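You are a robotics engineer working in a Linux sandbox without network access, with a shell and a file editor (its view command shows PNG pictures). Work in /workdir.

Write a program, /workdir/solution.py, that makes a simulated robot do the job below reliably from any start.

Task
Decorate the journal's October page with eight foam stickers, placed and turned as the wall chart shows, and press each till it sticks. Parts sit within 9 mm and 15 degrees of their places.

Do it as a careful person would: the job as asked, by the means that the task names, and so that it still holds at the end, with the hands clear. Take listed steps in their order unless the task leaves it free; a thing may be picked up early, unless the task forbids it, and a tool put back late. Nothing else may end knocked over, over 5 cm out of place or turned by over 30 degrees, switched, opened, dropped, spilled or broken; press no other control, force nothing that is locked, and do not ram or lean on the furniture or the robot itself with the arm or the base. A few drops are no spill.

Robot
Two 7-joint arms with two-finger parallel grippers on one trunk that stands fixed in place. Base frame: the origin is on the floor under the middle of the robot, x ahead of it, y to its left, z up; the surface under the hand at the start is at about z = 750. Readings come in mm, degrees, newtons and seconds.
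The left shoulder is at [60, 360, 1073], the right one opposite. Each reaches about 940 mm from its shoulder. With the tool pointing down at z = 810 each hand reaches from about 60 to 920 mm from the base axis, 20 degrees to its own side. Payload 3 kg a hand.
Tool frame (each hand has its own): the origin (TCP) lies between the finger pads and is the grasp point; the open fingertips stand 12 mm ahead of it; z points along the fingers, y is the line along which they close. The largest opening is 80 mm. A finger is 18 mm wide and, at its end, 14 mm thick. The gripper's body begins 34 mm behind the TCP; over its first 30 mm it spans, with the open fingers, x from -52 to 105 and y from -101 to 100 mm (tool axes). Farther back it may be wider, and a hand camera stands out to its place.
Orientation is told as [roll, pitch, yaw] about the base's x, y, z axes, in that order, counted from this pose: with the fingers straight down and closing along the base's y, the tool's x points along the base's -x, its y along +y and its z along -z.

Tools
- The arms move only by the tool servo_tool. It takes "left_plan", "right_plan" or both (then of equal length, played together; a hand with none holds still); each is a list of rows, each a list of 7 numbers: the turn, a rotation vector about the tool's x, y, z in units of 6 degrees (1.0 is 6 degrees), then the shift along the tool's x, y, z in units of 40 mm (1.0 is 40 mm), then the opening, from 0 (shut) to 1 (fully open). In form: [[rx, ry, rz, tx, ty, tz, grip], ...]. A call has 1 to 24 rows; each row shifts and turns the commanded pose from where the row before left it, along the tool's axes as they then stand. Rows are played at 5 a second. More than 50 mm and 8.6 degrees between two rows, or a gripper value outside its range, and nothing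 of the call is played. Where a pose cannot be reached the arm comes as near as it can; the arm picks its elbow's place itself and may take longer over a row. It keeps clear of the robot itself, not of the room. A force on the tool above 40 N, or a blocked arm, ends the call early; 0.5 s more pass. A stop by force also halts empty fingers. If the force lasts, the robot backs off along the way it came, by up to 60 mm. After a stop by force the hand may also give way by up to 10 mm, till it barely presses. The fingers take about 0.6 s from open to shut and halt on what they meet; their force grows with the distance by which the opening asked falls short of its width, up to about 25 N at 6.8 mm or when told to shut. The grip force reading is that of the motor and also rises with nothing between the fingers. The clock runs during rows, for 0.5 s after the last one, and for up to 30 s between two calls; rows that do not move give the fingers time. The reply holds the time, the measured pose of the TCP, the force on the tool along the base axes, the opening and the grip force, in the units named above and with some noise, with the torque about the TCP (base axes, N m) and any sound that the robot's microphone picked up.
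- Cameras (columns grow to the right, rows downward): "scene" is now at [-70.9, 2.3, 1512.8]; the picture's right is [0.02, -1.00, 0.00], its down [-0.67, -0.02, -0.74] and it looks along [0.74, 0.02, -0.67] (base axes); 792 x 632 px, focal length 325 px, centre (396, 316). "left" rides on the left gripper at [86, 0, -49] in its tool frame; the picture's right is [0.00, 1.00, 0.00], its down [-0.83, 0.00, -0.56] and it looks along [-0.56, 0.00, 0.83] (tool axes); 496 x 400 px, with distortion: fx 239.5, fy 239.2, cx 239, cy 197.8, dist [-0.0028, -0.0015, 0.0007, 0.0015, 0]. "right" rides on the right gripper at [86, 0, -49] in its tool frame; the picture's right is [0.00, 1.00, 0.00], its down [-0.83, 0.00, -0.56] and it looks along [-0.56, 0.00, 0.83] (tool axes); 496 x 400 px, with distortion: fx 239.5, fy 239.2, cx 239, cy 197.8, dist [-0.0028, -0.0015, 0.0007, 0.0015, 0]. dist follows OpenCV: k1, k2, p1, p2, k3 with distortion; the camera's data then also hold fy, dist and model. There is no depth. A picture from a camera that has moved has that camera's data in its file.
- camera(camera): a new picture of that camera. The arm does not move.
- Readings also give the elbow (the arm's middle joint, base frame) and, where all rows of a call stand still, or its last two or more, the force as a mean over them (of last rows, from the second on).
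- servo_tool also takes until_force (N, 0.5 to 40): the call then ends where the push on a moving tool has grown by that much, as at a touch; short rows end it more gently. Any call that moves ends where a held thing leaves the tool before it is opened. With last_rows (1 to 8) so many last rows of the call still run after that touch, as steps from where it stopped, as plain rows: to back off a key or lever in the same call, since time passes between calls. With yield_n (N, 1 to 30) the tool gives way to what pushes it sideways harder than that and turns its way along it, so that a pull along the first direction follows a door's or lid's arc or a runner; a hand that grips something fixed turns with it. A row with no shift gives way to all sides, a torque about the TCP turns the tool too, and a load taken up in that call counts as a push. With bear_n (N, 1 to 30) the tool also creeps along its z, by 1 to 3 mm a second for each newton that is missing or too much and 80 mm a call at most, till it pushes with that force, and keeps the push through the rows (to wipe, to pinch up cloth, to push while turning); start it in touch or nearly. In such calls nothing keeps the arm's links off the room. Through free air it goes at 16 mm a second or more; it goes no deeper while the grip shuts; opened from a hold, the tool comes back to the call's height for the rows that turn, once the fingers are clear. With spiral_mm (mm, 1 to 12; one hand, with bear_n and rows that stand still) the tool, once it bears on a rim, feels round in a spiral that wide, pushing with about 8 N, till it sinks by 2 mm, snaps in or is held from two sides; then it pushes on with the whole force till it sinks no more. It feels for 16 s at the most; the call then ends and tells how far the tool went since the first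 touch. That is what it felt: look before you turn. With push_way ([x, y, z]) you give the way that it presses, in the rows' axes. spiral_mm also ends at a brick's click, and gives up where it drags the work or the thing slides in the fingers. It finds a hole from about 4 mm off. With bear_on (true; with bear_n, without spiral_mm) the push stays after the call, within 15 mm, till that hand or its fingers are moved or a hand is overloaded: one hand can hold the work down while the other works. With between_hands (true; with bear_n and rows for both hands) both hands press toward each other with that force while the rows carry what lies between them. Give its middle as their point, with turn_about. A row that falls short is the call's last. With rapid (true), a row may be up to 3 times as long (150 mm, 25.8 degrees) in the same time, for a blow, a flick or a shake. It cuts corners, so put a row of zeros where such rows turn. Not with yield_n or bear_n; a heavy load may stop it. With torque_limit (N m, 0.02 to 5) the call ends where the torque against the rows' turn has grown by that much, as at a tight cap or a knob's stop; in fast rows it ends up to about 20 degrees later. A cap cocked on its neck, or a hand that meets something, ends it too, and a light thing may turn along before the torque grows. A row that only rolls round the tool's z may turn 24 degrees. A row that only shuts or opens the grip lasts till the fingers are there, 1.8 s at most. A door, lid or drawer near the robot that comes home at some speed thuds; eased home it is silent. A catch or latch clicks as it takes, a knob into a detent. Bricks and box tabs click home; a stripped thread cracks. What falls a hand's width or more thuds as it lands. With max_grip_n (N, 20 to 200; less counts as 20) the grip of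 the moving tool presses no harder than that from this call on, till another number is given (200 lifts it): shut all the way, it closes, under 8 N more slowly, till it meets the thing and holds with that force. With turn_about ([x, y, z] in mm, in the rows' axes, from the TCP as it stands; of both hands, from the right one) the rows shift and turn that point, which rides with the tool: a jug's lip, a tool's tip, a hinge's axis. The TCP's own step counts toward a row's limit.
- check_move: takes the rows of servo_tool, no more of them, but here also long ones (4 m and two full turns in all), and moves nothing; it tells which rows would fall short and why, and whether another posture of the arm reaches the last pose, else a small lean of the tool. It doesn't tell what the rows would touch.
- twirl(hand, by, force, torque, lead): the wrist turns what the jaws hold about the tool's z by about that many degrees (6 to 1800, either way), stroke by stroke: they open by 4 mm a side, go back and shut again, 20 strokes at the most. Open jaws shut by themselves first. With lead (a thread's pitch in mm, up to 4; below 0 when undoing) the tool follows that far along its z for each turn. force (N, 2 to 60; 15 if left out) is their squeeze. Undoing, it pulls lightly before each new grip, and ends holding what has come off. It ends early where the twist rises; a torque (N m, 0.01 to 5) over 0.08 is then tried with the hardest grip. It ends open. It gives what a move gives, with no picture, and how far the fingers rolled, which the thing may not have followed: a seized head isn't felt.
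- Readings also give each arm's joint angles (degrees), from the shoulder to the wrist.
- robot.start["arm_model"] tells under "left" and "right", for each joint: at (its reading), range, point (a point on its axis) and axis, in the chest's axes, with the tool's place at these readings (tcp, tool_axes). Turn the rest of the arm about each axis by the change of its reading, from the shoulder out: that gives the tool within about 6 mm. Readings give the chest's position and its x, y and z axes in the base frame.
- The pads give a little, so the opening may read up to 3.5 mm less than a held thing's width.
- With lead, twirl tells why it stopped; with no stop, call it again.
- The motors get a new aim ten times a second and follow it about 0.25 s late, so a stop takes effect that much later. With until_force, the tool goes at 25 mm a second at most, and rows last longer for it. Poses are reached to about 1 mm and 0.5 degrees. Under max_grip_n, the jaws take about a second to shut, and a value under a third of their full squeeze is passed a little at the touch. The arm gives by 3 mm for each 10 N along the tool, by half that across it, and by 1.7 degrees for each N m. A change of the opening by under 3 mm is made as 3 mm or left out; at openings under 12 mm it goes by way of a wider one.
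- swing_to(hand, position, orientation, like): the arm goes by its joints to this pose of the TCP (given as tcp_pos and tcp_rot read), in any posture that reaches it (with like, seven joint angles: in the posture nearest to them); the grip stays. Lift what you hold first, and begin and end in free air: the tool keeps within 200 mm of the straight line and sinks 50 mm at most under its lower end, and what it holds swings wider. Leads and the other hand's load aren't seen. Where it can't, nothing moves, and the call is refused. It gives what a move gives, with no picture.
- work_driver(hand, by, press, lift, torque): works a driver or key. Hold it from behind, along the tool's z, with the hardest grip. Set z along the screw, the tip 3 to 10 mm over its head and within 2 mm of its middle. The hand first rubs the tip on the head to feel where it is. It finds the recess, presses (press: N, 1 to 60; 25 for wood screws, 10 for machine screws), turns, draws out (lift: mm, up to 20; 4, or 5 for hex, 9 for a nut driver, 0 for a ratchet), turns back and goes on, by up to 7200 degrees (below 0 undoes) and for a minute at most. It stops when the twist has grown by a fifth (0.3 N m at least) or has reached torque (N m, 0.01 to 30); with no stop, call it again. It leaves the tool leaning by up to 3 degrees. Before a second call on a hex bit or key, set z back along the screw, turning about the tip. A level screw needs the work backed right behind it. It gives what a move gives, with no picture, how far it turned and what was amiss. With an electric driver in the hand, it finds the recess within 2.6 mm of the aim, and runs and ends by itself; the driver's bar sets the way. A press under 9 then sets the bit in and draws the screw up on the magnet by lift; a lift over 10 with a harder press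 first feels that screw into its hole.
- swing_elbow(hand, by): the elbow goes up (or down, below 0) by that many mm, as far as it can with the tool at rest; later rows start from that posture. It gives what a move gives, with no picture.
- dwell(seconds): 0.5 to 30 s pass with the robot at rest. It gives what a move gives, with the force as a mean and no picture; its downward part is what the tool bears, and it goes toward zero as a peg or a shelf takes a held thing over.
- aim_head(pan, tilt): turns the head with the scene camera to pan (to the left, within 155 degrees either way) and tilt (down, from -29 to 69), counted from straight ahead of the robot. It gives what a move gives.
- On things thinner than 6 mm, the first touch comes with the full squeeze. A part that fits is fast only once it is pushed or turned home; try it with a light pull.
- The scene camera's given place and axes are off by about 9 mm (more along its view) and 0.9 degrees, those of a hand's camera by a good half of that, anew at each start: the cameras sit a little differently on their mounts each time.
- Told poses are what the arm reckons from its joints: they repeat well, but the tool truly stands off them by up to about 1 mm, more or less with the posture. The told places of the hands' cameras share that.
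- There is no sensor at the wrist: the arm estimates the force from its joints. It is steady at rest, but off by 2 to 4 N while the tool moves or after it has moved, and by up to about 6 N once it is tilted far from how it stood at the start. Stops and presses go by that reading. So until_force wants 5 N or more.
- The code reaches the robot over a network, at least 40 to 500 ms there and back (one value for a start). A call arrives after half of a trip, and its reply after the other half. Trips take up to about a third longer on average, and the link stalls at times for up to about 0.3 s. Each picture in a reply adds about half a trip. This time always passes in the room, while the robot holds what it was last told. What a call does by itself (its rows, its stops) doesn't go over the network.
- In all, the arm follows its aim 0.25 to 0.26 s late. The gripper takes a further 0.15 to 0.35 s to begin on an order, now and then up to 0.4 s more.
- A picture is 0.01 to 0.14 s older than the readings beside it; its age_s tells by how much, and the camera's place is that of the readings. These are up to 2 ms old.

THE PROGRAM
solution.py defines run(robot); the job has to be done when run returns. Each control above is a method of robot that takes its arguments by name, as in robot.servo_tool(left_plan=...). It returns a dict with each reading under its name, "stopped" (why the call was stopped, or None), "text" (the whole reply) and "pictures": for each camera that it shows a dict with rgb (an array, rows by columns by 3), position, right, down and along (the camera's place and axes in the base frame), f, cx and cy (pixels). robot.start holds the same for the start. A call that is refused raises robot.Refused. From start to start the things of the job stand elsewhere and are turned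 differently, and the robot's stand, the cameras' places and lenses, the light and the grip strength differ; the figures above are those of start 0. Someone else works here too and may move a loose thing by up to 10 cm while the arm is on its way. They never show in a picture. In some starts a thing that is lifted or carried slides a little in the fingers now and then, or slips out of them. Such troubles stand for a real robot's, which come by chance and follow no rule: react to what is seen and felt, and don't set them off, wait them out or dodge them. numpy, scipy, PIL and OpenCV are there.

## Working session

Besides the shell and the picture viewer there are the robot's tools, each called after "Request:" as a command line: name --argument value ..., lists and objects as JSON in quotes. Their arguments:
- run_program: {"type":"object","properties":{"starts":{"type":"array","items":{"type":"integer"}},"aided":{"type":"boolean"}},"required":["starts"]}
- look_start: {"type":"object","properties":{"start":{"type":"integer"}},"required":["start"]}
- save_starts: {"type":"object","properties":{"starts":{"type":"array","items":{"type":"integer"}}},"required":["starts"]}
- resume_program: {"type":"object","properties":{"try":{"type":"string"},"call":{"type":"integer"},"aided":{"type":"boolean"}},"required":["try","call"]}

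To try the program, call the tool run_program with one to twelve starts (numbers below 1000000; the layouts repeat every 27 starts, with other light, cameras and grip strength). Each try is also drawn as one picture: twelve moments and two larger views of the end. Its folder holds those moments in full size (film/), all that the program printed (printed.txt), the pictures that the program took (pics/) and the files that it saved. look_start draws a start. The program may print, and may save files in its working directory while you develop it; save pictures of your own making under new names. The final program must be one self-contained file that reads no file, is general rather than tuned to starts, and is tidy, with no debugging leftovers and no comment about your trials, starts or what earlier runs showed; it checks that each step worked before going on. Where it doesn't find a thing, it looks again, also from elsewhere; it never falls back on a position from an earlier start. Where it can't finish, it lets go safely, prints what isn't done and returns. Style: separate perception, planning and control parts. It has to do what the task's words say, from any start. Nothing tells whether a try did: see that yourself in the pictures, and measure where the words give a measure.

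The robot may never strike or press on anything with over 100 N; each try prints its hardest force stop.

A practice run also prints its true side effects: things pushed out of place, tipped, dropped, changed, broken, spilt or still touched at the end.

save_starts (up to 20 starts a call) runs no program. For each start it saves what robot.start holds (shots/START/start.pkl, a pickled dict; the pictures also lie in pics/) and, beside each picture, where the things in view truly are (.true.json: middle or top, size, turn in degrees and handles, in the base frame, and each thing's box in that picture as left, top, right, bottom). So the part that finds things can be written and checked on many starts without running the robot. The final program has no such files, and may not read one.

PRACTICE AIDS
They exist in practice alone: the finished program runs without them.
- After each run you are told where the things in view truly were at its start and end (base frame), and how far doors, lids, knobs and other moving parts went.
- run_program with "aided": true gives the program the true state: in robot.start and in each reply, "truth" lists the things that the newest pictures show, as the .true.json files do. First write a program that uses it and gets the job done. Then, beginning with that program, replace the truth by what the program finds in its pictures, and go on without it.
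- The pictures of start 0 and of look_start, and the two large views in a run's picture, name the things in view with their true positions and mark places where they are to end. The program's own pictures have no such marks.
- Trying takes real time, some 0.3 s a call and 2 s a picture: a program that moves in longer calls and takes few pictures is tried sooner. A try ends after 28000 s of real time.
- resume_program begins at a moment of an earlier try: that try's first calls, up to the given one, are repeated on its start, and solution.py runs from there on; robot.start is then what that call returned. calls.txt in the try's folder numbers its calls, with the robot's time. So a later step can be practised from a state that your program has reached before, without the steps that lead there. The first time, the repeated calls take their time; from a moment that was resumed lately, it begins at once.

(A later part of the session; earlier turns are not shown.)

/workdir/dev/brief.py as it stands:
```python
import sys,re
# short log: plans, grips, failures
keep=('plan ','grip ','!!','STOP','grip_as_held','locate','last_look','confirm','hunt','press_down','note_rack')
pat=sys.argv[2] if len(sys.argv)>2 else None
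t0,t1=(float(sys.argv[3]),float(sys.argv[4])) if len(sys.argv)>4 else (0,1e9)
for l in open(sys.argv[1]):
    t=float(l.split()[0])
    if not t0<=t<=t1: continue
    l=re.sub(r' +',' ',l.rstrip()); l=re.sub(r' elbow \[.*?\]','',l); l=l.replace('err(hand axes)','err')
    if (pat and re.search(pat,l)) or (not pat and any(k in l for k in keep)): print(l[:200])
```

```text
truly, parts that move: thermal printer design dial turns from -45 (shut) to 45 (open) degrees: -0 at the start, -0 to -0 on the way, -0 at the end; thermal printer power switch slides from 0 (shut) to 10 (open) mm: 0 at the start, 0 to 0 on the way, 0 at the end; print key slides from 0 (shut) to 2 (open) mm: -0 at the start, -0 to -0 on the way, -0 at the end; thermal printer lid turns from 0 (shut) to 105 (open) degrees: -0 at the start, -0 to -0 on the way, -0 at the end; sticker sheet fold turns from 0 (shut) to 70 (open) degrees: 0 at the start, 0 to 0 on the way, 0 at the end; sticker pack end flap turns from 0 (shut) to 178 (open) degrees: -0 at the start, -0 to -0 on the way, -0 at the end; sticker sheet fold turns from 0 (shut) to 70 (open) degrees: 0 at the start, 0 to 0 on the way, 0 at the end; sticker sheet fold turns from 0 (shut) to 70 (open) degrees: -0 at the start, -0 to -0 on the way, -0 at the end
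Done: the sticker for 28 mm from the page's left and 30 mm from its top, off by 1.3 mm and 1 degrees.
Done: the sticker for 77 mm from the page's left and 24 mm from its top, off by 3.9 mm and 4 degrees.
Done: the sticker for 120 mm from the page's left and 33 mm from its top, off by 1.3 mm and 4 degrees.
Done: the sticker for 119 mm from the page's left and 99 mm from its top, off by 3.0 mm and 1 degrees.
Done: the sticker for 19 mm from the page's left and 135 mm from its top, off by 1.8 mm and 4 degrees.
Done: the sticker for 23 mm from the page's left and 183 mm from its top, off by 0.8 mm and 1 degrees.
Done: the sticker for 68 mm from the page's left and 185 mm from its top, off by 1.8 mm and 5 degrees.
Done: the sticker for 117 mm from the page's left and 180 mm from its top, off by 3.0 mm and 2 degrees.

start 1008: the program ran to its end; ended at 1405 s after 713 calls; force stops 0; side effects: none; picture: runs/024_start1008/film.png
truly, at the start (base frame, mm): foam ice cream sticker middle [833.0, -56.0, 780.0], turned -71.0 degrees; foam donut sticker middle [694.0, -44.0, 780.0], turned -71.0 degrees; foam ice lolly sticker middle [750.0, -25.0, 780.0], turned -71.0 degrees; foam macaron sticker middle [815.0, -3.0, 780.0], turned -71.0 degrees; foam cupcake sticker middle [729.0, -150.0, 780.0], turned -71.0 degrees; foam cheesecake sticker middle [768.0, -78.0, 780.0], turned -71.0 degrees; foam chocolate cake sticker middle [786.0, -131.0, 780.0], turned -71.0 degrees; foam strawberry sticker middle [712.0, -97.0, 780.0], turned -71.0 degrees; magenta gel pen cap middle [658.0, 103.0, 885.0], turned 67.0 degrees; pink highlighter cap middle [675.0, 135.0, 866.0], turned 77.0 degrees; striped planet sticker middle [521.0, 329.0, 766.0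], turned -90.0 degrees; grey fineliner cap middle [704.0, 147.0, 879.0], turned 170.0 degrees; slim teal star sticker middle [540.0, 342.0, 766.0], turned -90.0 degrees; coral sunburst sticker middle [519.0, 355.0, 766.0], turned -90.0 degrees; tracker page fold middle [606.0, 317.0, 764.0], turned to 0.0 degrees (shut 0.0, open 60.0); tracker page middle [606.0, 305.0, 761.0], turned to -0.3 degrees (shut 0.0, open 124.0)
truly, at the end (base frame, mm): foam donut sticker middle [672.0, 224.0, 759.0], turned -89.0 degrees; foam ice lolly sticker middle [663.0, 182.0, 759.0], turned -113.0 degrees; foam cupcake sticker middle [526.0, 195.0, 759.0], turned -39.0 degrees; foam cheesecake sticker middle [508.0, 231.0, 759.0], turned -88.0 degrees; foam chocolate cake sticker middle [513.0, 178.0, 762.0], turned -121.0 degrees; foam strawberry sticker middle [559.0, 278.0, 759.0], turned -90.0 degrees; cupcake sticker middle [558.0, 548.0, 762.0], turned -94.0 degrees; donut sticker middle [606.0, 541.0, 759.0], turned -94.0 degrees; cheesecake sticker middle [557.0, 518.0, 762.0], turned -94.0 degrees; sticker sheet fold middle [572.0, 513.0, 761.0], turned to 0.0 degrees (shut 0.0, open 70.0); sticker sheet fold middle [541.0, 515.0, 762.0], turned to -0.0 degrees (shut 0.0, open 70.0); clear sticker sheet middle [618.0, 510.0, 758.0], turned -94.0 degrees; washi tape roll middle [535.0, 618.0, 757.0], turned -20.0 degrees; chocolate cake sticker middle [646.0, 541.0, 757.0], turned -94.0 degrees; sticker pack middle [633.0, 510.0, 757.0], turned -94.0 degrees; sticker book cover middle [570.0, 495.0, 757.0], turned to -0.0 degrees (shut 0.0, open 175.0)
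truly, parts that move: tracker page fold turns from 0 (shut) to 60 (open) degrees: 0 at the start, 0 to 0.9 on the way, 0.2 at the end; tracker page turns from 0 (shut) to 124 (open) degrees: -0.3 at the start, -1.3 to -0.3 on the way, -1.3 at the end; thermal printer power switch slides from 0 (shut) to 10 (open) mm: 0 at the start, 0 to 0 on the way, 0 at the end; print key slides from 0 (shut) to 2 (open) mm: -0 at the start, -0 to -0 on the way, -0 at the end; thermal printer design dial turns from -45 (shut) to 45 (open) degrees: -0 at the start, -0 to -0 on the way, -0 at the end; sticker sheet fold turns from 0 (shut) to 70 (open) degrees: 0 at the start, 0 to 0 on the way, -0 at the end; sticker pack end flap turns from 0 (shut) to 178 (open) degrees: -0 at the start, -0 to -0 on the way, -0 at the end; sticker sheet fold turns from 0 (shut) to 70 (open) degrees: 0 at the start, 0 to 0 on the way, 0 at the end
Not done: the sticker for 28 mm from the page's left and 30 mm from its top: no grip on it is within reach and clear of other things.
Done: the sticker for 77 mm from the page's left and 24 mm from its top, off by 0.8 mm and 1 degrees.
Done: the sticker for 120 mm from the page's left and 33 mm from its top, off by 0.8 mm and 3 degrees.
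Not done: the sticker for 119 mm from the page's left and 99 mm from its top: no grip on it is within reach and clear of other things.
Done: the sticker for 19 mm from the page's left and 135 mm from its top, off by 3.2 mm and 0 degrees.
Not done: the sticker for 23 mm from the page's left and 183 mm from its top: it wasn't found.
Done: the sticker for 68 mm from the page's left and 185 mm from its top, off by 0.8 mm and 1 degrees.
Done: the sticker for 117 mm from the page's left and 180 mm from its top, off by 5.7 mm and 9 degrees.

start 1009: the program ran to its end; ended at 2691 s after 1181 calls; force stops 1, the hardest at 40 N; side effects: none; picture: runs/024_start1009/film.png
truly, at the start (base frame, mm): foam ice cream sticker middle [828.0, 9.0, 780.0], turned -96.0 degrees; foam donut sticker middle [706.0, 78.0, 780.0], turned -96.0 degrees; foam ice lolly sticker middle [766.0, 72.0, 780.0], turned -96.0 degrees; foam macaron sticker middle [834.0, 65.0, 780.0], turned -96.0 degrees; foam cupcake sticker middle [695.0, -33.0, 780.0], turned -96.0 degrees; foam cheesecake sticker middle [760.0, 16.0, 780.0], turned -96.0 degrees; foam chocolate cake sticker middle [754.0, -39.0, 780.0], turned -96.0 degrees; foam strawberry sticker middle [701.0, 23.0, 780.0], turned -96.0 degrees; magenta gel pen cap middle [658.0, 203.0, 885.0], turned 67.0 degrees; pink highlighter cap middle [675.0, 235.0, 866.0], turned 77.0 degrees; grey fineliner cap middle [704.0, 247.0, 879.0], turned 170.0 degrees; black fineliner cap middle [669.0, 179.0, 879.0], turned 64.0 degrees; thermal printer design dial middle [629.0, -152.0, 807.0], turned to -0.0 degrees (shut -45.0, open 45.0); thermal printer power switch middle [625.0, -199.0, 805.0], slid to 0.0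 (shut 0.0, open 10.0); print key middle [627.0, -180.0, 802.0], slid to -0.0 (shut 0.0, open 2.0); blue fineliner cap middle [693.0, 168.0, 879.0], turned 82.0 degrees
truly, at the end (base frame, mm): foam ice cream sticker middle [662.0, 370.0, 759.0], turned -80.0 degrees; foam donut sticker middle [498.0, 288.0, 759.0], turned 172.0 degrees; foam ice lolly sticker middle [663.0, 281.0, 759.0], turned -116.0 degrees; foam macaron sticker middle [595.0, 282.0, 759.0], turned -90.0 degrees; foam cupcake sticker middle [521.0, 270.0, 759.0], turned -80.0 degrees; foam cheesecake sticker middle [508.0, 330.0, 759.0], turned -90.0 degrees; foam chocolate cake sticker middle [513.0, 286.0, 763.0], turned -110.0 degrees; foam strawberry sticker middle [559.0, 381.0, 759.0], turned -91.0 degrees; macaron sticker middle [563.0, 580.0, 761.0], turned -91.0 degrees; sticker sheet fold middle [572.0, 614.0, 760.0], turned to 0.0 degrees (shut 0.0, open 70.0); sticker book cover middle [570.0, 595.0, 757.0], turned to -0.0 degrees (shut 0.0, open 175.0); ice cream sticker middle [617.0, 586.0, 758.0], turned -94.0 degrees; tracker page fold middle [590.0, 523.0, 758.0], turned to 0.9 degrees (shut 0.0, open 60.0); clear sticker sheet middle [618.0, 611.0, 758.0], turned -94.0 degrees; sticker book middle [570.0, 595.0, 753.0], turned -93.0 degrees; earth sticker middle [609.0, 497.0, 762.0], turned -90.0 degrees
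truly, parts that move: thermal printer design dial turns from -45 (shut) to 45 (open) degrees: -0 at the start, -0 to -0 on the way, -0 at the end; thermal printer power switch slides from 0 (shut) to 10 (open) mm: 0 at the start, 0 to 0 on the way, 0 at the end; print key slides from 0 (shut) to 2 (open) mm: -0 at the start, -0 to -0 on the way, -0 at the end; thermal printer lid turns from 0 (shut) to 105 (open) degrees: -0 at the start, -0 to -0 on the way, -0 at the end; sticker sheet fold turns from 0 (shut) to 70 (open) degrees: 0 at the start, 0 to 0 on the way, 0 at the end; sticker sheet fold turns from 0 (shut) to 70 (open) degrees: 0 at the start, 0 to 0 on the way, 0 at the end; sticker pack end flap turns from 0 (shut) to 178 (open) degrees: -0 at the start, -0 to -0 on the way, -0 at the end; sticker book cover turns from 0 (shut) to 175 (open) degrees: -0 at the start, -0 to -0 on the way, -0 at the end
Done: the sticker for 28 mm from the page's left and 30 mm from its top, off by 0.5 mm and 0 degrees.
Not done: the sticker for 76 mm from the page's left and 24 mm from its top: it wasn't found.
Done: the sticker for 120 mm from the page's left and 33 mm from its top, off by 2.6 mm and 5 degrees.
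Done: the sticker for 119 mm from the page's left and 99 mm from its top, off by 1.3 mm and 0 degrees.
Done: the sticker for 19 mm from the page's left and 136 mm from its top, off by 0.9 mm and 0 degrees.
Not done: the sticker for 23 mm from the page's left and 183 mm from its top: it wasn't found.
Done: the sticker for 68 mm from the page's left and 185 mm from its top, off by 1.6 mm and 1 degrees.
Done: the sticker for 117 mm from the page's left and 180 mm from its top, off by 1.2 mm and 0 degrees.

start 1010: the program ran to its end; ended at 1120 s after 539 calls; force stops 0; side effects: none; picture: runs/024_start1010/film.png
truly, at the start (base frame, mm): foam ice cream sticker middle [830.0, -138.0, 780.0], turned -101.0 degrees; foam donut sticker middle [714.0, -59.0, 780.0], turned -101.0 degrees; foam ice lolly sticker middle [773.0, -70.0, 780.0], turned -101.0 degrees; foam macaron sticker middle [840.0, -83.0, 780.0], turned -101.0 degrees; foam cupcake sticker middle [693.0, -169.0, 780.0], turned -101.0 degrees; foam cheesecake sticker middle [762.0, -125.0, 780.0], turned -101.0 degrees; foam chocolate cake sticker middle [752.0, -180.0, 780.0], turned -101.0 degrees; foam strawberry sticker middle [704.0, -114.0, 780.0], turned -101.0 degrees; pink highlighter cap middle [675.0, 85.0, 866.0], turned 77.0 degrees; magenta gel pen cap middle [658.0, 53.0, 885.0], turned 67.0 degrees; grey fineliner cap middle [704.0, 97.0, 879.0], turned 170.0 degrees; striped planet sticker middle [521.0, 279.0, 766.0], turned -90.0 degrees; slim teal star sticker middle [540.0, 293.0, 766.0], turned -90.0 degrees; tracker page fold middle [606.0, 267.0, 764.0], turned to 0.0 degrees (shut 0.0, open 60.0); tracker page middle [606.0, 255.0, 761.0],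 turned to -0.3 degrees (shut 0.0, open 124.0); coral sunburst sticker middle [519.0, 305.0, 766.0], turned -90.0 degrees
truly, at the end (base frame, mm): foam ice cream sticker middle [660.0, 220.0, 759.0], turned -79.0 degrees; foam donut sticker middle [671.0, 175.0, 759.0], turned -90.0 degrees; foam ice lolly sticker middle [663.0, 132.0, 759.0], turned -111.0 degrees; foam macaron sticker middle [596.0, 131.0, 759.0], turned -88.0 degrees; foam cupcake sticker middle [511.0, 224.0, 759.0], turned -69.0 degrees; foam cheesecake sticker middle [506.0, 181.0, 759.0], turned -88.0 degrees; foam chocolate cake sticker middle [513.0, 135.0, 759.0], turned -109.0 degrees; foam strawberry sticker middle [558.0, 232.0, 759.0], turned -88.0 degrees; washi tape roll middle [535.0, 568.0, 757.0], turned -20.0 degrees; cupcake sticker middle [558.0, 498.0, 762.0], turned -94.0 degrees; donut sticker middle [606.0, 491.0, 759.0], turned -94.0 degrees; cheesecake sticker middle [557.0, 468.0, 762.0], turned -94.0 degrees; star sticker sheet middle [600.0, 640.0, 750.0], turned -97.0 degrees; sticker sheet fold middle [572.0, 463.0, 761.0], turned to 0.0 degrees (shut 0.0, open 70.0); sticker sheet fold middle [541.0, 465.0, 762.0], turned to -0.0 degrees (shut 0.0, open 70.0); chocolate cake sticker middle [646.0, 490.0, 757.0], turned -94.0 degrees
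truly, parts that move: tracker page fold turns from 0 (shut) to 60 (open) degrees: 0 at the start, 0 to 0.2 on the way, 0.2 at the end; tracker page turns from 0 (shut) to 124 (open) degrees: -0.3 at the start, -1.4 to -0.3 on the way, -1.4 at the end; sticker sheet fold turns from 0 (shut) to 70 (open) degrees: 0 at the start, 0 to 0 on the way, 0 at the end; sticker pack end flap turns from 0 (shut) to 178 (open) degrees: -0 at the start, -0 to -0 on the way, -0 at the end; sticker sheet fold turns from 0 (shut) to 70 (open) degrees: -0 at the start, -0 to -0 on the way, -0 at the end; thermal printer power switch slides from 0 (shut) to 10 (open) mm: 0 at the start, 0 to 0 on the way, 0 at the end; print key slides from 0 (shut) to 2 (open) mm: -0 at the start, -0 to -0 on the way, -0 at the end; thermal printer lid turns from 0 (shut) to 105 (open) degrees: -0 at the start, -0 to -0 on the way, -0 at the end
Done: the sticker for 28 mm from the page's left and 30 mm from its top, off by 1.0 mm and 1 degrees.
Done: the sticker for 77 mm from the page's left and 24 mm from its top, off by 2.4 mm and 0 degrees.
Done: the sticker for 120 mm from the page's left and 33 mm from its top, off by 1.1 mm and 2 degrees.
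Done: the sticker for 119 mm from the page's left and 99 mm from its top, off by 0.8 mm and 1 degrees.
Done: the sticker for 19 mm from the page's left and 136 mm from its top, off by 1.3 mm and 1 degrees.
Done: the sticker for 23 mm from the page's left and 183 mm from its top, off by 0.5 mm and 0 degrees.
Done: the sticker for 68 mm from the page's left and 185 mm from its top, off by 1.8 mm and 3 degrees.
Done: the sticker for 117 mm from the page's left and 180 mm from its top, off by 1.9 mm and 2 degrees.

start 1011: the program ran to its end; ended at 1123 s after 516 calls; force stops 0; side effects: none; picture: runs/024_start1011/film.png
truly, at the start (base frame, mm): foam ice cream sticker middle [817.0, -30.0, 780.0], turned -93.0 degrees; foam donut sticker middle [692.0, 32.0, 780.0], turned -93.0 degrees; foam ice lolly sticker middle [752.0, 29.0, 780.0], turned -93.0 degrees; foam macaron sticker middle [820.0, 26.0, 780.0], turned -93.0 degrees; foam cupcake sticker middle [686.0, -79.0, 780.0], turned -93.0 degrees; foam cheesecake sticker middle [749.0, -27.0, 780.0], turned -93.0 degrees; foam chocolate cake sticker middle [746.0, -83.0, 780.0], turned -93.0 degrees; foam strawberry sticker middle [689.0, -24.0, 780.0], turned -93.0 degrees; magenta gel pen cap middle [658.0, 153.0, 885.0], turned 67.0 degrees; thermal printer power switch middle [625.0, -249.0, 805.0], slid to 0.0 (shut 0.0, open 10.0); thermal printer design dial middle [629.0, -202.0, 807.0], turned to -0.0 degrees (shut -45.0, open 45.0); print key middle [627.0, -230.0, 802.0], slid to -0.0 (shut 0.0, open 2.0); pink highlighter cap middle [675.0, 185.0, 866.0], turned 77.0 degrees; striped planet sticker middle [521.0, 379.0, 766.0], turned -90.0 degrees; black fineliner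 cap middle [669.0, 129.0, 879.0], turned 64.0 degrees; slim teal star sticker middle [540.0, 392.0, 766.0], turned -90.0 degrees
truly, at the end (base frame, mm): foam donut sticker middle [668.0, 275.0, 759.0], turned -85.0 degrees; foam ice lolly sticker middle [661.0, 232.0, 759.0], turned -113.0 degrees; foam macaron sticker middle [595.0, 230.0, 759.0], turned -88.0 degrees; foam cupcake sticker middle [508.0, 324.0, 759.0], turned -69.0 degrees; foam cheesecake sticker middle [504.0, 281.0, 759.0], turned -89.0 degrees; foam chocolate cake sticker middle [512.0, 231.0, 759.0], turned -110.0 degrees; foam strawberry sticker middle [557.0, 333.0, 759.0], turned -90.0 degrees; sticker sheet fold middle [572.0, 563.0, 761.0], turned to 0.0 degrees (shut 0.0, open 70.0); cupcake sticker middle [558.0, 598.0, 762.0], turned -94.0 degrees; donut sticker middle [606.0, 591.0, 759.0], turned -94.0 degrees; macaron sticker middle [563.0, 529.0, 761.0], turned -91.0 degrees; clear sticker sheet middle [618.0, 560.0, 758.0], turned -94.0 degrees; sticker book cover middle [570.0, 545.0, 757.0], turned to -0.0 degrees (shut 0.0, open 175.0); ice cream sticker middle [617.0, 536.0, 758.0], turned -94.0 degrees; sticker pack middle [633.0, 559.0, 757.0], turned -94.0 degrees; sticker book middle [570.0, 545.0, 753.0], turned -93.0 degrees
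truly, parts that move: thermal printer power switch slides from 0 (shut) to 10 (open) mm: 0 at the start, 0 to 0 on the way, 0 at the end; thermal printer design dial turns from -45 (shut) to 45 (open) degrees: -0 at the start, -0 to -0 on the way, -0 at the end; print key slides from 0 (shut) to 2 (open) mm: -0 at the start, -0 to -0 on the way, -0 at the end; sticker sheet fold turns from 0 (shut) to 70 (open) degrees: 0 at the start, 0 to 0 on the way, 0 at the end; sticker pack end flap turns from 0 (shut) to 178 (open) degrees: -0 at the start, -0 to -0 on the way, -0 at the end; sticker sheet fold turns from 0 (shut) to 70 (open) degrees: -0 at the start, -0 to -0 on the way, -0 at the end; sticker sheet fold turns from 0 (shut) to 70 (open) degrees: 0 at the start, 0 to 0 on the way, 0 at the end; sticker book cover turns from 0 (shut) to 175 (open) degrees: -0 at the start, -0 to -0 on the way, -0 at the end
Not done: the sticker for 28 mm from the page's left and 30 mm from its top: no grip on it is within reach and clear of other things.
Done: the sticker for 77 mm from the page's left and 24 mm from its top, off by 1.2 mm and 5 degrees.
Done: the sticker for 120 mm from the page's left and 33 mm from its top, off by 1.3 mm and 4 degrees.
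Done: the sticker for 119 mm from the page's left and 100 mm from its top, off by 2.0 mm and 1 degrees.
Done: the sticker for 19 mm from the page's left and 135 mm from its top, off by 3.0 mm and 0 degrees.
Done: the sticker for 23 mm from the page's left and 183 mm from its top, off by 1.6 mm and 0 degrees.
Done: the sticker for 68 mm from the page's left and 185 mm from its top, off by 2.7 mm and 0 degrees.
Done: the sticker for 117 mm from the page's left and 180 mm from its top, off by 2.5 mm and 1 degrees.

start 1012: the program ran to its end; ended at 1549 s after 749 calls; force stops 0; side effects: none; picture: runs/024_start1012/film.png
truly, at the start (base frame, mm): foam ice cream sticker middle [817.0, -88.0, 780.0], turned -87.0 degrees; foam donut sticker middle [686.0, -39.0, 780.0], turned -87.0 degrees; foam ice lolly sticker middle [746.0, -36.0, 780.0], turned -87.0 degrees; foam macaron sticker middle [814.0, -32.0, 780.0], turned -87.0 degrees; foam cupcake sticker middle [692.0, -151.0, 780.0], turned -87.0 degrees; foam cheesecake sticker middle [749.0, -92.0, 780.0], turned -87.0 degrees; foam chocolate cake sticker middle [752.0, -148.0, 780.0], turned -87.0 degrees; foam strawberry sticker middle [689.0, -95.0, 780.0], turned -87.0 degrees; grey fineliner cap middle [704.0, 147.0, 879.0], turned 170.0 degrees; pink highlighter cap middle [675.0, 135.0, 866.0], turned 77.0 degrees; magenta gel pen cap middle [658.0, 103.0, 885.0], turned 67.0 degrees; mint highlighter cap middle [728.0, 125.0, 866.0], turned 119.0 degrees; black fineliner cap middle [669.0, 79.0, 879.0], turned 64.0 degrees; blue fineliner cap middle [693.0, 68.0, 879.0], turned 82.0 degrees; lilac highlighter cap middle [724.0, 85.0, 866.0], turned 78.0 degrees; grey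 fineliner middle [703.0, 138.0, 824.0], turned 170.0 degrees
truly, at the end (base frame, mm): foam ice cream sticker middle [659.0, 270.0, 759.0], turned -79.0 degrees; foam donut sticker middle [669.0, 222.0, 759.0], turned -85.0 degrees; foam ice lolly sticker middle [506.0, 97.0, 752.0], turned 116.0 degrees; foam macaron sticker middle [593.0, 180.0, 759.0], turned -90.0 degrees; foam cupcake sticker middle [510.0, 275.0, 759.0], turned -70.0 degrees; foam cheesecake sticker middle [503.0, 230.0, 759.0], turned -89.0 degrees; foam chocolate cake sticker middle [513.0, 185.0, 759.0], turned -109.0 degrees; foam strawberry sticker middle [556.0, 280.0, 759.0], turned -92.0 degrees; cupcake sticker middle [558.0, 548.0, 762.0], turned -94.0 degrees; donut sticker middle [606.0, 541.0, 759.0], turned -94.0 degrees; cheesecake sticker middle [557.0, 518.0, 762.0], turned -94.0 degrees; sticker sheet fold middle [572.0, 513.0, 761.0], turned to 0.0 degrees (shut 0.0, open 70.0); clear sticker sheet middle [618.0, 510.0, 758.0], turned -94.0 degrees; washi tape roll middle [535.0, 618.0, 757.0], turned -20.0 degrees; chocolate cake sticker middle [646.0, 540.0, 757.0], turned -94.0 degrees; sticker pack middle [633.0, 509.0, 757.0], turned -94.0 degrees
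truly, parts that move: sticker sheet fold turns from 0 (shut) to 70 (open) degrees: 0 at the start, 0 to 0 on the way, 0 at the end; thermal printer power switch slides from 0 (shut) to 10 (open) mm: 0 at the start, 0 to 0 on the way, 0 at the end; sticker sheet fold turns from 0 (shut) to 70 (open) degrees: 0 at the start, 0 to 0 on the way, 0 at the end; sticker pack end flap turns from 0 (shut) to 178 (open) degrees: -0 at the start, -0 to -0 on the way, -0 at the end; sticker sheet fold turns from 0 (shut) to 70 (open) degrees: -0 at the start, -0 to -0 on the way, -0 at the end; thermal printer design dial turns from -45 (shut) to 45 (open) degrees: -0 at the start, -0 to -0 on the way, -0 at the end; thermal printer lid turns from 0 (shut) to 105 (open) degrees: -0 at the start, -0 to -0 on the way, -0 at the end; october page turns from 0 (shut) to 178 (open) degrees: -0 at the start, -0 to -0 on the way, -0 at the end
Done: the sticker for 28 mm from the page's left and 30 mm from its top, off by 0.9 mm and 0 degrees.
Done: the sticker for 77 mm from the page's left and 24 mm from its top, off by 1.3 mm and 5 degrees.
Not done: the sticker for 120 mm from the page's left and 33 mm from its top: it wasn't found.
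Done: the sticker for 119 mm from the page's left and 99 mm from its top, off by 1.3 mm and 1 degrees.
Done: the sticker for 19 mm from the page's left and 136 mm from its top, off by 1.5 mm and 1 degrees.
Done: the sticker for 23 mm from the page's left and 183 mm from its top, off by 0.6 mm and 1 degrees.
Done: the sticker for 68 mm from the page's left and 185 mm from its top, off by 3.9 mm and 7 degrees.
Done: the sticker for 117 mm from the page's left and 180 mm from its top, off by 1.3 mm and 1 degrees.

start 1013: the program ran to its end; ended at 1131 s after 558 calls; force stops 0; side effects: none; picture: runs/024_start1013/film.png
truly, at the start (base frame, mm): foam ice cream sticker middle [851.0, 14.0, 780.0], turned -89.0 degrees; foam donut sticker middle [721.0, 67.0, 780.0], turned -89.0 degrees; foam ice lolly sticker middle [781.0, 68.0, 780.0], turned -89.0 degrees; foam macaron sticker middle [849.0, 69.0, 780.0], turned -89.0 degrees; foam cupcake sticker middle [724.0, -45.0, 780.0], turned -89.0 degrees; foam cheesecake sticker middle [783.0, 12.0, 780.0], turned -89.0 degrees; foam chocolate cake sticker middle [784.0, -44.0, 780.0], turned -89.0 degrees; foam strawberry sticker middle [723.0, 11.0, 780.0], turned -89.0 degrees; magenta gel pen cap middle [658.0, 203.0, 885.0], turned 67.0 degrees; grey fineliner cap middle [704.0, 247.0, 879.0], turned 170.0 degrees; pink highlighter cap middle [675.0, 235.0, 866.0], turned 77.0 degrees; black fineliner cap middle [669.0, 179.0, 879.0], turned 64.0 degrees; blue fineliner cap middle [693.0, 168.0, 879.0], turned 82.0 degrees; mint highlighter cap middle [728.0, 225.0, 866.0], turned 119.0 degrees; lilac highlighter cap middle [724.0, 185.0, 866.0], turned 78.0 degrees; magenta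 gel pen middle [668.0, 204.0, 827.0], turned 67.0 degrees
truly, at the end (base frame, mm): foam ice cream sticker middle [879.0, 10.0, 759.0], turned -97.0 degrees; foam donut sticker middle [670.0, 325.0, 759.0], turned -89.0 degrees; foam ice lolly sticker middle [663.0, 283.0, 759.0], turned -115.0 degrees; foam macaron sticker middle [596.0, 282.0, 759.0], turned -88.0 degrees; foam cupcake sticker middle [510.0, 376.0, 759.0], turned -69.0 degrees; foam cheesecake sticker middle [506.0, 328.0, 759.0], turned -87.0 degrees; foam chocolate cake sticker middle [514.0, 285.0, 759.0], turned -109.0 degrees; foam strawberry sticker middle [557.0, 380.0, 759.0], turned -88.0 degrees; macaron sticker middle [563.0, 579.0, 761.0], turned -91.0 degrees; sticker sheet fold middle [572.0, 613.0, 761.0], turned to 0.0 degrees (shut 0.0, open 70.0); ice cream sticker middle [617.0, 586.0, 758.0], turned -94.0 degrees; sticker book cover middle [570.0, 595.0, 757.0], turned to -0.0 degrees (shut 0.0, open 175.0); tracker page fold middle [587.0, 523.0, 758.0], turned to 0.9 degrees (shut 0.0, open 60.0); clear sticker sheet middle [618.0, 610.0, 758.0], turned -94.0 degrees; sticker book middle [570.0, 595.0, 753.0], turned -93.0 degrees; earth sticker middle [607.0, 497.0, 762.0], turned -90.0 degrees
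truly, parts that move: thermal printer design dial turns from -45 (shut) to 45 (open) degrees: -0 at the start, -0 to -0 on the way, -0 at the end; thermal printer power switch slides from 0 (shut) to 10 (open) mm: 0 at the start, 0 to 0 on the way, 0 at the end; print key slides from 0 (shut) to 2 (open) mm: -0 at the start, -0 to -0 on the way, -0 at the end; sticker book cover turns from 0 (shut) to 175 (open) degrees: -0 at the start, -0 to -0 on the way, -0 at the end; tracker page fold turns from 0 (shut) to 60 (open) degrees: 0.9 at the start, 0 to 0.9 on the way, 0.9 at the end; thermal printer lid turns from 0 (shut) to 105 (open) degrees: -0 at the start, -0 to -0 on the way, -0 at the end; october page turns from 0 (shut) to 178 (open) degrees: -0 at the start, -0 to -0 on the way, -0 at the end; tracker page turns from 0 (shut) to 124 (open) degrees: -0.3 at the start, -1.4 to -0.3 on the way, -1.4 at the end
Not done: the sticker for 28 mm from the page's left and 30 mm from its top: no grip on it is within reach and clear of other things.
Done: the sticker for 77 mm from the page's left and 24 mm from its top, off by 1.4 mm and 2 degrees.
Done: the sticker for 120 mm from the page's left and 33 mm from its top, off by 2.0 mm and 6 degrees.
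Done: the sticker for 119 mm from the page's left and 99 mm from its top, off by 0.9 mm and 2 degrees.
Done: the sticker for 19 mm from the page's left and 136 mm from its top, off by 1.5 mm and 2 degrees.
Done: the sticker for 23 mm from the page's left and 183 mm from its top, off by 0.6 mm and 0 degrees.
Done: the sticker for 68 mm from the page's left and 185 mm from its top, off by 2.3 mm and 3 degrees.
Done: the sticker for 117 mm from the page's left and 180 mm from its top, off by 1.9 mm and 1 degrees.

start 1014: the program ran to its end; ended at 1062 s after 466 calls; force stops 0; side effects: none; picture: runs/024_start1014/film.png
truly, at the start (base frame, mm): foam ice cream sticker middle [854.0, -70.0, 780.0], turned -84.0 degrees; foam donut sticker middle [720.0, -28.0, 780.0], turned -84.0 degrees; foam ice lolly sticker middle [780.0, -21.0, 780.0], turned -84.0 degrees; foam macaron sticker middle [847.0, -14.0, 780.0], turned -84.0 degrees; foam cupcake sticker middle [732.0, -139.0, 780.0], turned -84.0 degrees; foam cheesecake sticker middle [786.0, -77.0, 780.0], turned -84.0 degrees; foam chocolate cake sticker middle [792.0, -133.0, 780.0], turned -84.0 degrees; foam strawberry sticker middle [726.0, -83.0, 780.0], turned -84.0 degrees; magenta gel pen cap middle [658.0, 103.0, 885.0], turned 67.0 degrees; pink highlighter cap middle [675.0, 135.0, 866.0], turned 77.0 degrees; black fineliner cap middle [669.0, 79.0, 879.0], turned 64.0 degrees; grey fineliner cap middle [704.0, 147.0, 879.0], turned 170.0 degrees; thermal printer design dial middle [629.0, -252.0, 807.0], turned to -0.0 degrees (shut -45.0, open 45.0); blue fineliner cap middle [693.0, 68.0, 879.0], turned 82.0 degrees; print key middle [627.0, -280.0, 802.0],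 slid to -0.0 (shut 0.0, open 2.0); thermal printer power switch middle [625.0, -299.0, 805.0], slid to 0.0 (shut 0.0, open 10.0)
truly, at the end (base frame, mm): foam ice cream sticker middle [659.0, 270.0, 759.0], turned -79.0 degrees; foam donut sticker middle [669.0, 223.0, 759.0], turned -84.0 degrees; foam ice lolly sticker middle [661.0, 183.0, 759.0], turned -108.0 degrees; foam macaron sticker middle [593.0, 182.0, 759.0], turned -90.0 degrees; foam cupcake sticker middle [510.0, 275.0, 759.0], turned -69.0 degrees; foam cheesecake sticker middle [505.0, 231.0, 759.0], turned -89.0 degrees; foam chocolate cake sticker middle [512.0, 184.0, 759.0], turned -111.0 degrees; foam strawberry sticker middle [556.0, 281.0, 759.0], turned -90.0 degrees; cupcake sticker middle [558.0, 548.0, 762.0], turned -94.0 degrees; donut sticker middle [606.0, 541.0, 759.0], turned -94.0 degrees; sticker sheet fold middle [572.0, 513.0, 761.0], turned to 0.0 degrees (shut 0.0, open 70.0); clear sticker sheet middle [618.0, 510.0, 758.0], turned -94.0 degrees; washi tape roll middle [535.0, 618.0, 757.0], turned -20.0 degrees; sticker pack middle [633.0, 509.0, 757.0], turned -94.0 degrees; sticker book cover middle [570.0, 495.0, 757.0], turned to -0.0 degrees (shut 0.0, open 175.0); macaron sticker middle [562.0, 479.0, 761.0], turned -91.0 degrees
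truly, parts that move: thermal printer design dial turns from -45 (shut) to 45 (open) degrees: -0 at the start, -0 to -0 on the way, -0 at the end; print key slides from 0 (shut) to 2 (open) mm: -0 at the start, -0 to -0 on the way, -0 at the end; thermal printer power switch slides from 0 (shut) to 10 (open) mm: 0 at the start, 0 to 0 on the way, 0 at the end; thermal printer lid turns from 0 (shut) to 105 (open) degrees: -0 at the start, -0 to -0 on the way, -0 at the end; sticker sheet fold turns from 0 (shut) to 70 (open) degrees: 0 at the start, 0 to 0 on the way, 0 at the end; sticker pack end flap turns from 0 (shut) to 178 (open) degrees: -0 at the start, -0 to -0 on the way, -0 at the end; sticker sheet fold turns from 0 (shut) to 70 (open) degrees: -0 at the start, -0 to -0 on the way, -0 at the end; sticker sheet fold turns from 0 (shut) to 70 (open) degrees: 0 at the start, 0 to 0 on the way, 0 at the end
Done: the sticker for 28 mm from the page's left and 30 mm from its top, off by 1.0 mm and 0 degrees.
Done: the sticker for 77 mm from the page's left and 24 mm from its top, off by 1.3 mm and 5 degrees.
Done: the sticker for 120 mm from the page's left and 33 mm from its top, off by 1.1 mm and 1 degrees.
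Done: the sticker for 119 mm from the page's left and 99 mm from its top, off by 1.1 mm and 0 degrees.
Done: the sticker for 19 mm from the page's left and 136 mm from its top, off by 0.7 mm and 1 degrees.
Done: the sticker for 23 mm from the page's left and 183 mm from its top, off by 0.4 mm and 0 degrees.
Done: the sticker for 68 mm from the page's left and 185 mm from its top, off by 2.7 mm and 4 degrees.
Done: the sticker for 117 mm from the page's left and 180 mm from its top, off by 0.9 mm and 1 degrees.

start 1015: the program ran to its end; ended at 1265 s after 652 calls; force stops 0; side effects: none; picture: runs/024_start1015/film.png
truly, at the start (base frame, mm): foam ice cream sticker middle [821.0, -43.0, 780.0], turned -93.0 degrees; foam donut sticker middle [696.0, 19.0, 780.0], turned -93.0 degrees; foam ice lolly sticker middle [756.0, 16.0, 780.0], turned -93.0 degrees; foam macaron sticker middle [824.0, 13.0, 780.0], turned -93.0 degrees; foam cupcake sticker middle [690.0, -93.0, 780.0], turned -93.0 degrees; foam cheesecake sticker middle [753.0, -40.0, 780.0], turned -93.0 degrees; foam chocolate cake sticker middle [750.0, -96.0, 780.0], turned -93.0 degrees; foam strawberry sticker middle [693.0, -37.0, 780.0], turned -93.0 degrees; thermal printer design dial middle [629.0, -202.0, 807.0], turned to -0.0 degrees (shut -45.0, open 45.0); thermal printer lid middle [699.0, -230.0, 805.0], turned to -0.0 degrees (shut 0.0, open 105.0); print key middle [627.0, -230.0, 802.0], slid to -0.0 (shut 0.0, open 2.0); thermal printer power switch middle [625.0, -249.0, 805.0], slid to 0.0 (shut 0.0, open 10.0); thermal printer middle [642.0, -230.0, 778.0], turned -90.0 degrees; magenta gel pen cap middle [658.0, 153.0, 885.0], turned 67.0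 degrees; black fineliner cap middle [669.0, 129.0, 879.0], turned 64.0 degrees; pink highlighter cap middle [675.0, 185.0, 866.0], turned 77.0 degrees
truly, at the end (base frame, mm): foam ice cream sticker middle [663.0, 319.0, 759.0], turned -79.0 degrees; foam donut sticker middle [672.0, 274.0, 759.0], turned -95.0 degrees; foam ice lolly sticker middle [448.0, 101.0, 752.0], turned 94.0 degrees; foam macaron sticker middle [598.0, 231.0, 759.0], turned -90.0 degrees; foam cupcake sticker middle [512.0, 324.0, 759.0], turned -69.0 degrees; foam cheesecake sticker middle [509.0, 280.0, 759.0], turned -89.0 degrees; foam chocolate cake sticker middle [514.0, 233.0, 759.0], turned -110.0 degrees; foam strawberry sticker middle [560.0, 330.0, 759.0], turned -90.0 degrees; cheesecake sticker middle [557.0, 568.0, 762.0], turned -94.0 degrees; sticker sheet fold middle [572.0, 563.0, 761.0], turned to 0.0 degrees (shut 0.0, open 70.0); cupcake sticker middle [558.0, 598.0, 762.0], turned -94.0 degrees; macaron sticker middle [563.0, 529.0, 761.0], turned -91.0 degrees; donut sticker middle [606.0, 591.0, 759.0], turned -94.0 degrees; clear sticker sheet middle [618.0, 560.0, 758.0], turned -94.0 degrees; sticker book cover middle [570.0, 545.0, 757.0], turned to -0.0 degrees (shut 0.0, open 175.0); ice cream sticker middle [617.0, 536.0, 758.0], turned -94.0 degrees
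truly, parts that move: thermal printer design dial turns from -45 (shut) to 45 (open) degrees: -0 at the start, -0 to -0 on the way, -0 at the end; thermal printer lid turns from 0 (shut) to 105 (open) degrees: -0 at the start, -0 to -0 on the way, -0 at the end; print key slides from 0 (shut) to 2 (open) mm: -0 at the start, -0 to -0 on the way, -0 at the end; thermal printer power switch slides from 0 (shut) to 10 (open) mm: 0 at the start, 0 to 0 on the way, 0 at the end; sticker sheet fold turns from 0 (shut) to 70 (open) degrees: 0 at the start, 0 to 0 on the way, 0 at the end; sticker pack end flap turns from 0 (shut) to 178 (open) degrees: -0 at the start, -0 to -0 on the way, -0 at the end; sticker sheet fold turns from 0 (shut) to 70 (open) degrees: 0 at the start, 0 to 0 on the way, 0 at the end; sticker sheet fold turns from 0 (shut) to 70 (open) degrees: -0 at the start, -0 to -0 on the way, -0 at the end
Done: the sticker for 28 mm from the page's left and 30 mm from its top, off by 1.2 mm and 0 degrees.
Done: the sticker for 77 mm from the page's left and 24 mm from its top, off by 1.2 mm and 5 degrees.
Not done: the sticker for 120 mm from the page's left and 33 mm from its top: it wasn't found.
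Done: the sticker for 119 mm from the page's left and 99 mm from its top, off by 0.7 mm and 1 degrees.
Done: the sticker for 19 mm from the page's left and 135 mm from its top, off by 0.7 mm and 1 degrees.
Done: the sticker for 23 mm from the page's left and 183 mm from its top, off by 0.9 mm and 0 degrees.
Done: the sticker for 68 mm from the page's left and 185 mm from its top, off by 0.3 mm and 0 degrees.
Done: the sticker for 117 mm from the page's left and 180 mm from its top, off by 0.7 mm and 1 degrees.

start 1016: the program ran to its end; ended at 969 s after 451 calls; force stops 0; side effects: none; picture: runs/024_start1016/film.png
truly, at the start (base frame, mm): foam ice cream sticker middle [824.0, -183.0, 780.0], turned -91.0 degrees; foam donut sticker middle [696.0, -125.0, 780.0], turned -91.0 degrees; foam ice lolly sticker middle [756.0, -126.0, 780.0], turned -91.0 degrees; foam macaron sticker middle [824.0, -127.0, 780.0], turned -91.0 degrees; foam cupcake sticker middle [695.0, -237.0, 780.0], turned -91.0 degrees; foam cheesecake sticker middle [756.0, -182.0, 780.0], turned -91.0 degrees; foam chocolate cake sticker middle [755.0, -238.0, 780.0], turned -91.0 degrees; foam strawberry sticker middle [696.0, -181.0, 780.0], turned -91.0 degrees; magenta gel pen cap middle [658.0, 3.0, 885.0], turned 67.0 degrees; pink highlighter cap middle [675.0, 35.0, 866.0], turned 77.0 degrees; grey fineliner cap middle [704.0, 47.0, 879.0], turned 170.0 degrees; black fineliner cap middle [669.0, -21.0, 879.0], turned 64.0 degrees; blue fineliner cap middle [693.0, -32.0, 879.0], turned 82.0 degrees; mint highlighter cap middle [728.0, 25.0, 866.0], turned 119.0 degrees; thermal printer design dial middle [629.0, -352.0, 807.0], turned to -0.0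 degrees (shut -45.0, open 45.0); lilac highlighter cap middle [724.0, -15.0, 866.0], turned 78.0 degrees
truly, at the end (base frame, mm): foam ice cream sticker middle [661.0, 168.0, 759.0], turned -79.0 degrees; foam donut sticker middle [671.0, 121.0, 759.0], turned -85.0 degrees; foam ice lolly sticker middle [663.0, 80.0, 759.0], turned -115.0 degrees; foam macaron sticker middle [595.0, 81.0, 759.0], turned -87.0 degrees; foam cupcake sticker middle [512.0, 175.0, 759.0], turned -68.0 degrees; foam cheesecake sticker middle [506.0, 132.0, 759.0], turned -90.0 degrees; foam chocolate cake sticker middle [513.0, 84.0, 759.0], turned -111.0 degrees; foam strawberry sticker middle [559.0, 180.0, 759.0], turned -91.0 degrees; star sticker sheet middle [600.0, 590.0, 750.0], turned -97.0 degrees; washi tape roll middle [535.0, 518.0, 757.0], turned -20.0 degrees; thermal printer power switch middle [625.0, -399.0, 805.0], slid to 0.0 (shut 0.0, open 10.0); cupcake sticker middle [558.0, 448.0, 762.0], turned -94.0 degrees; donut sticker middle [606.0, 441.0, 759.0], turned -94.0 degrees; print key middle [627.0, -380.0, 802.0], slid to -0.0 (shut 0.0, open 2.0); washi tape roll middle [715.0, 585.0, 757.0], turned -90.0 degrees; chocolate cake sticker middle [646.0, 440.0, 757.0], turned -94.0 degrees
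truly, parts that move: thermal printer design dial turns from -45 (shut) to 45 (open) degrees: -0 at the start, -0 to -0 on the way, -0 at the end; print key slides from 0 (shut) to 2 (open) mm: -0 at the start, -0 to -0 on the way, -0 at the end; thermal printer power switch slides from 0 (shut) to 10 (open) mm: 0 at the start, 0 to 0 on the way, 0 at the end; thermal printer lid turns from 0 (shut) to 105 (open) degrees: -0 at the start, -0 to -0 on the way, -0 at the end; tracker page fold turns from 0 (shut) to 60 (open) degrees: -0.6 at the start, -0.7 to -0.6 on the way, -0.6 at the end; tracker page fold turns from 0 (shut) to 60 (open) degrees: 0 at the start, 0 to 0.1 on the way, 0.1 at the end; tracker page fold turns from 0 (shut) to 60 (open) degrees: 0 at the start, 0 to 0.9 on the way, 0.2 at the end; october page turns from 0 (shut) to 178 (open) degrees: -0 at the start, -0 to -0 on the way, -0 at the end
Done: the sticker for 28 mm from the page's left and 30 mm from its top, off by 0.7 mm and 1 degrees.
Done: the sticker for 77 mm from the page's left and 24 mm from its top, off by 2.7 mm and 5 degrees.
Done: the sticker for 120 mm from the page's left and 33 mm from its top, off by 2.1 mm and 5 degrees.
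Done: the sticker for 119 mm from the page's left and 99 mm from its top, off by 0.7 mm and 3 degrees.
Done: the sticker for 19 mm from the page's left and 135 mm from its top, off by 0.4 mm and 1 degrees.
Done: the sticker for 23 mm from the page's left and 183 mm from its top, off by 0.7 mm and 1 degrees.
Done: the sticker for 68 mm from the page's left and 185 mm from its top, off by 2.5 mm and 0 degrees.
Done: the sticker for 117 mm from the page's left and 180 mm from its top, off by 0.9 mm and 0 degrees.
```

```bash
cd /workdir && ls && wc -l parts/* && cat dev/sum.sh && ls runs 2>/dev/null | tail; ls -d */ | head -50
```

```text
__pycache__
build.sh
dev
parts
pics
runs
shots
solution.py
start0
view
   55 parts/p0_head.py
  122 parts/p1_geometry.py
  147 parts/p2_view.py
  100 parts/p3_patterns.py
  135 parts/p4_chart.py
  146 parts/p5_desk.py
  368 parts/p6_planning.py
  176 parts/p7_control.py
  601 parts/p8_job.py
 1850 total
#!/bin/bash
# sum.sh RUN : short summary of each try of a run
for d in /workdir/runs/$1_*; do echo "== ${d##*/} $(head -1 $d/fin.txt 2>/dev/null) | $(sed -n 2p $d/fin.txt 2>/dev/null | cut -c1-160)"; python3 /workdir/dev/brief.py $d/log.txt '!! (lay|pick|press|hunt|park|travel|plan|prepare|withdraw|let_go)|  hunt| hunt [a-z]+( [a-z]+)?$|swing' | cut -c1-${2:-110} | head -${3:-14}; done
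024_start1007
024_start1008
024_start1009
024_start1010
024_start1011
024_start1012
024_start1013
024_start1014
024_start1015
024_start1016
__pycache__/
dev/
parts/
pics/
runs/
shots/
start0/
view/
```

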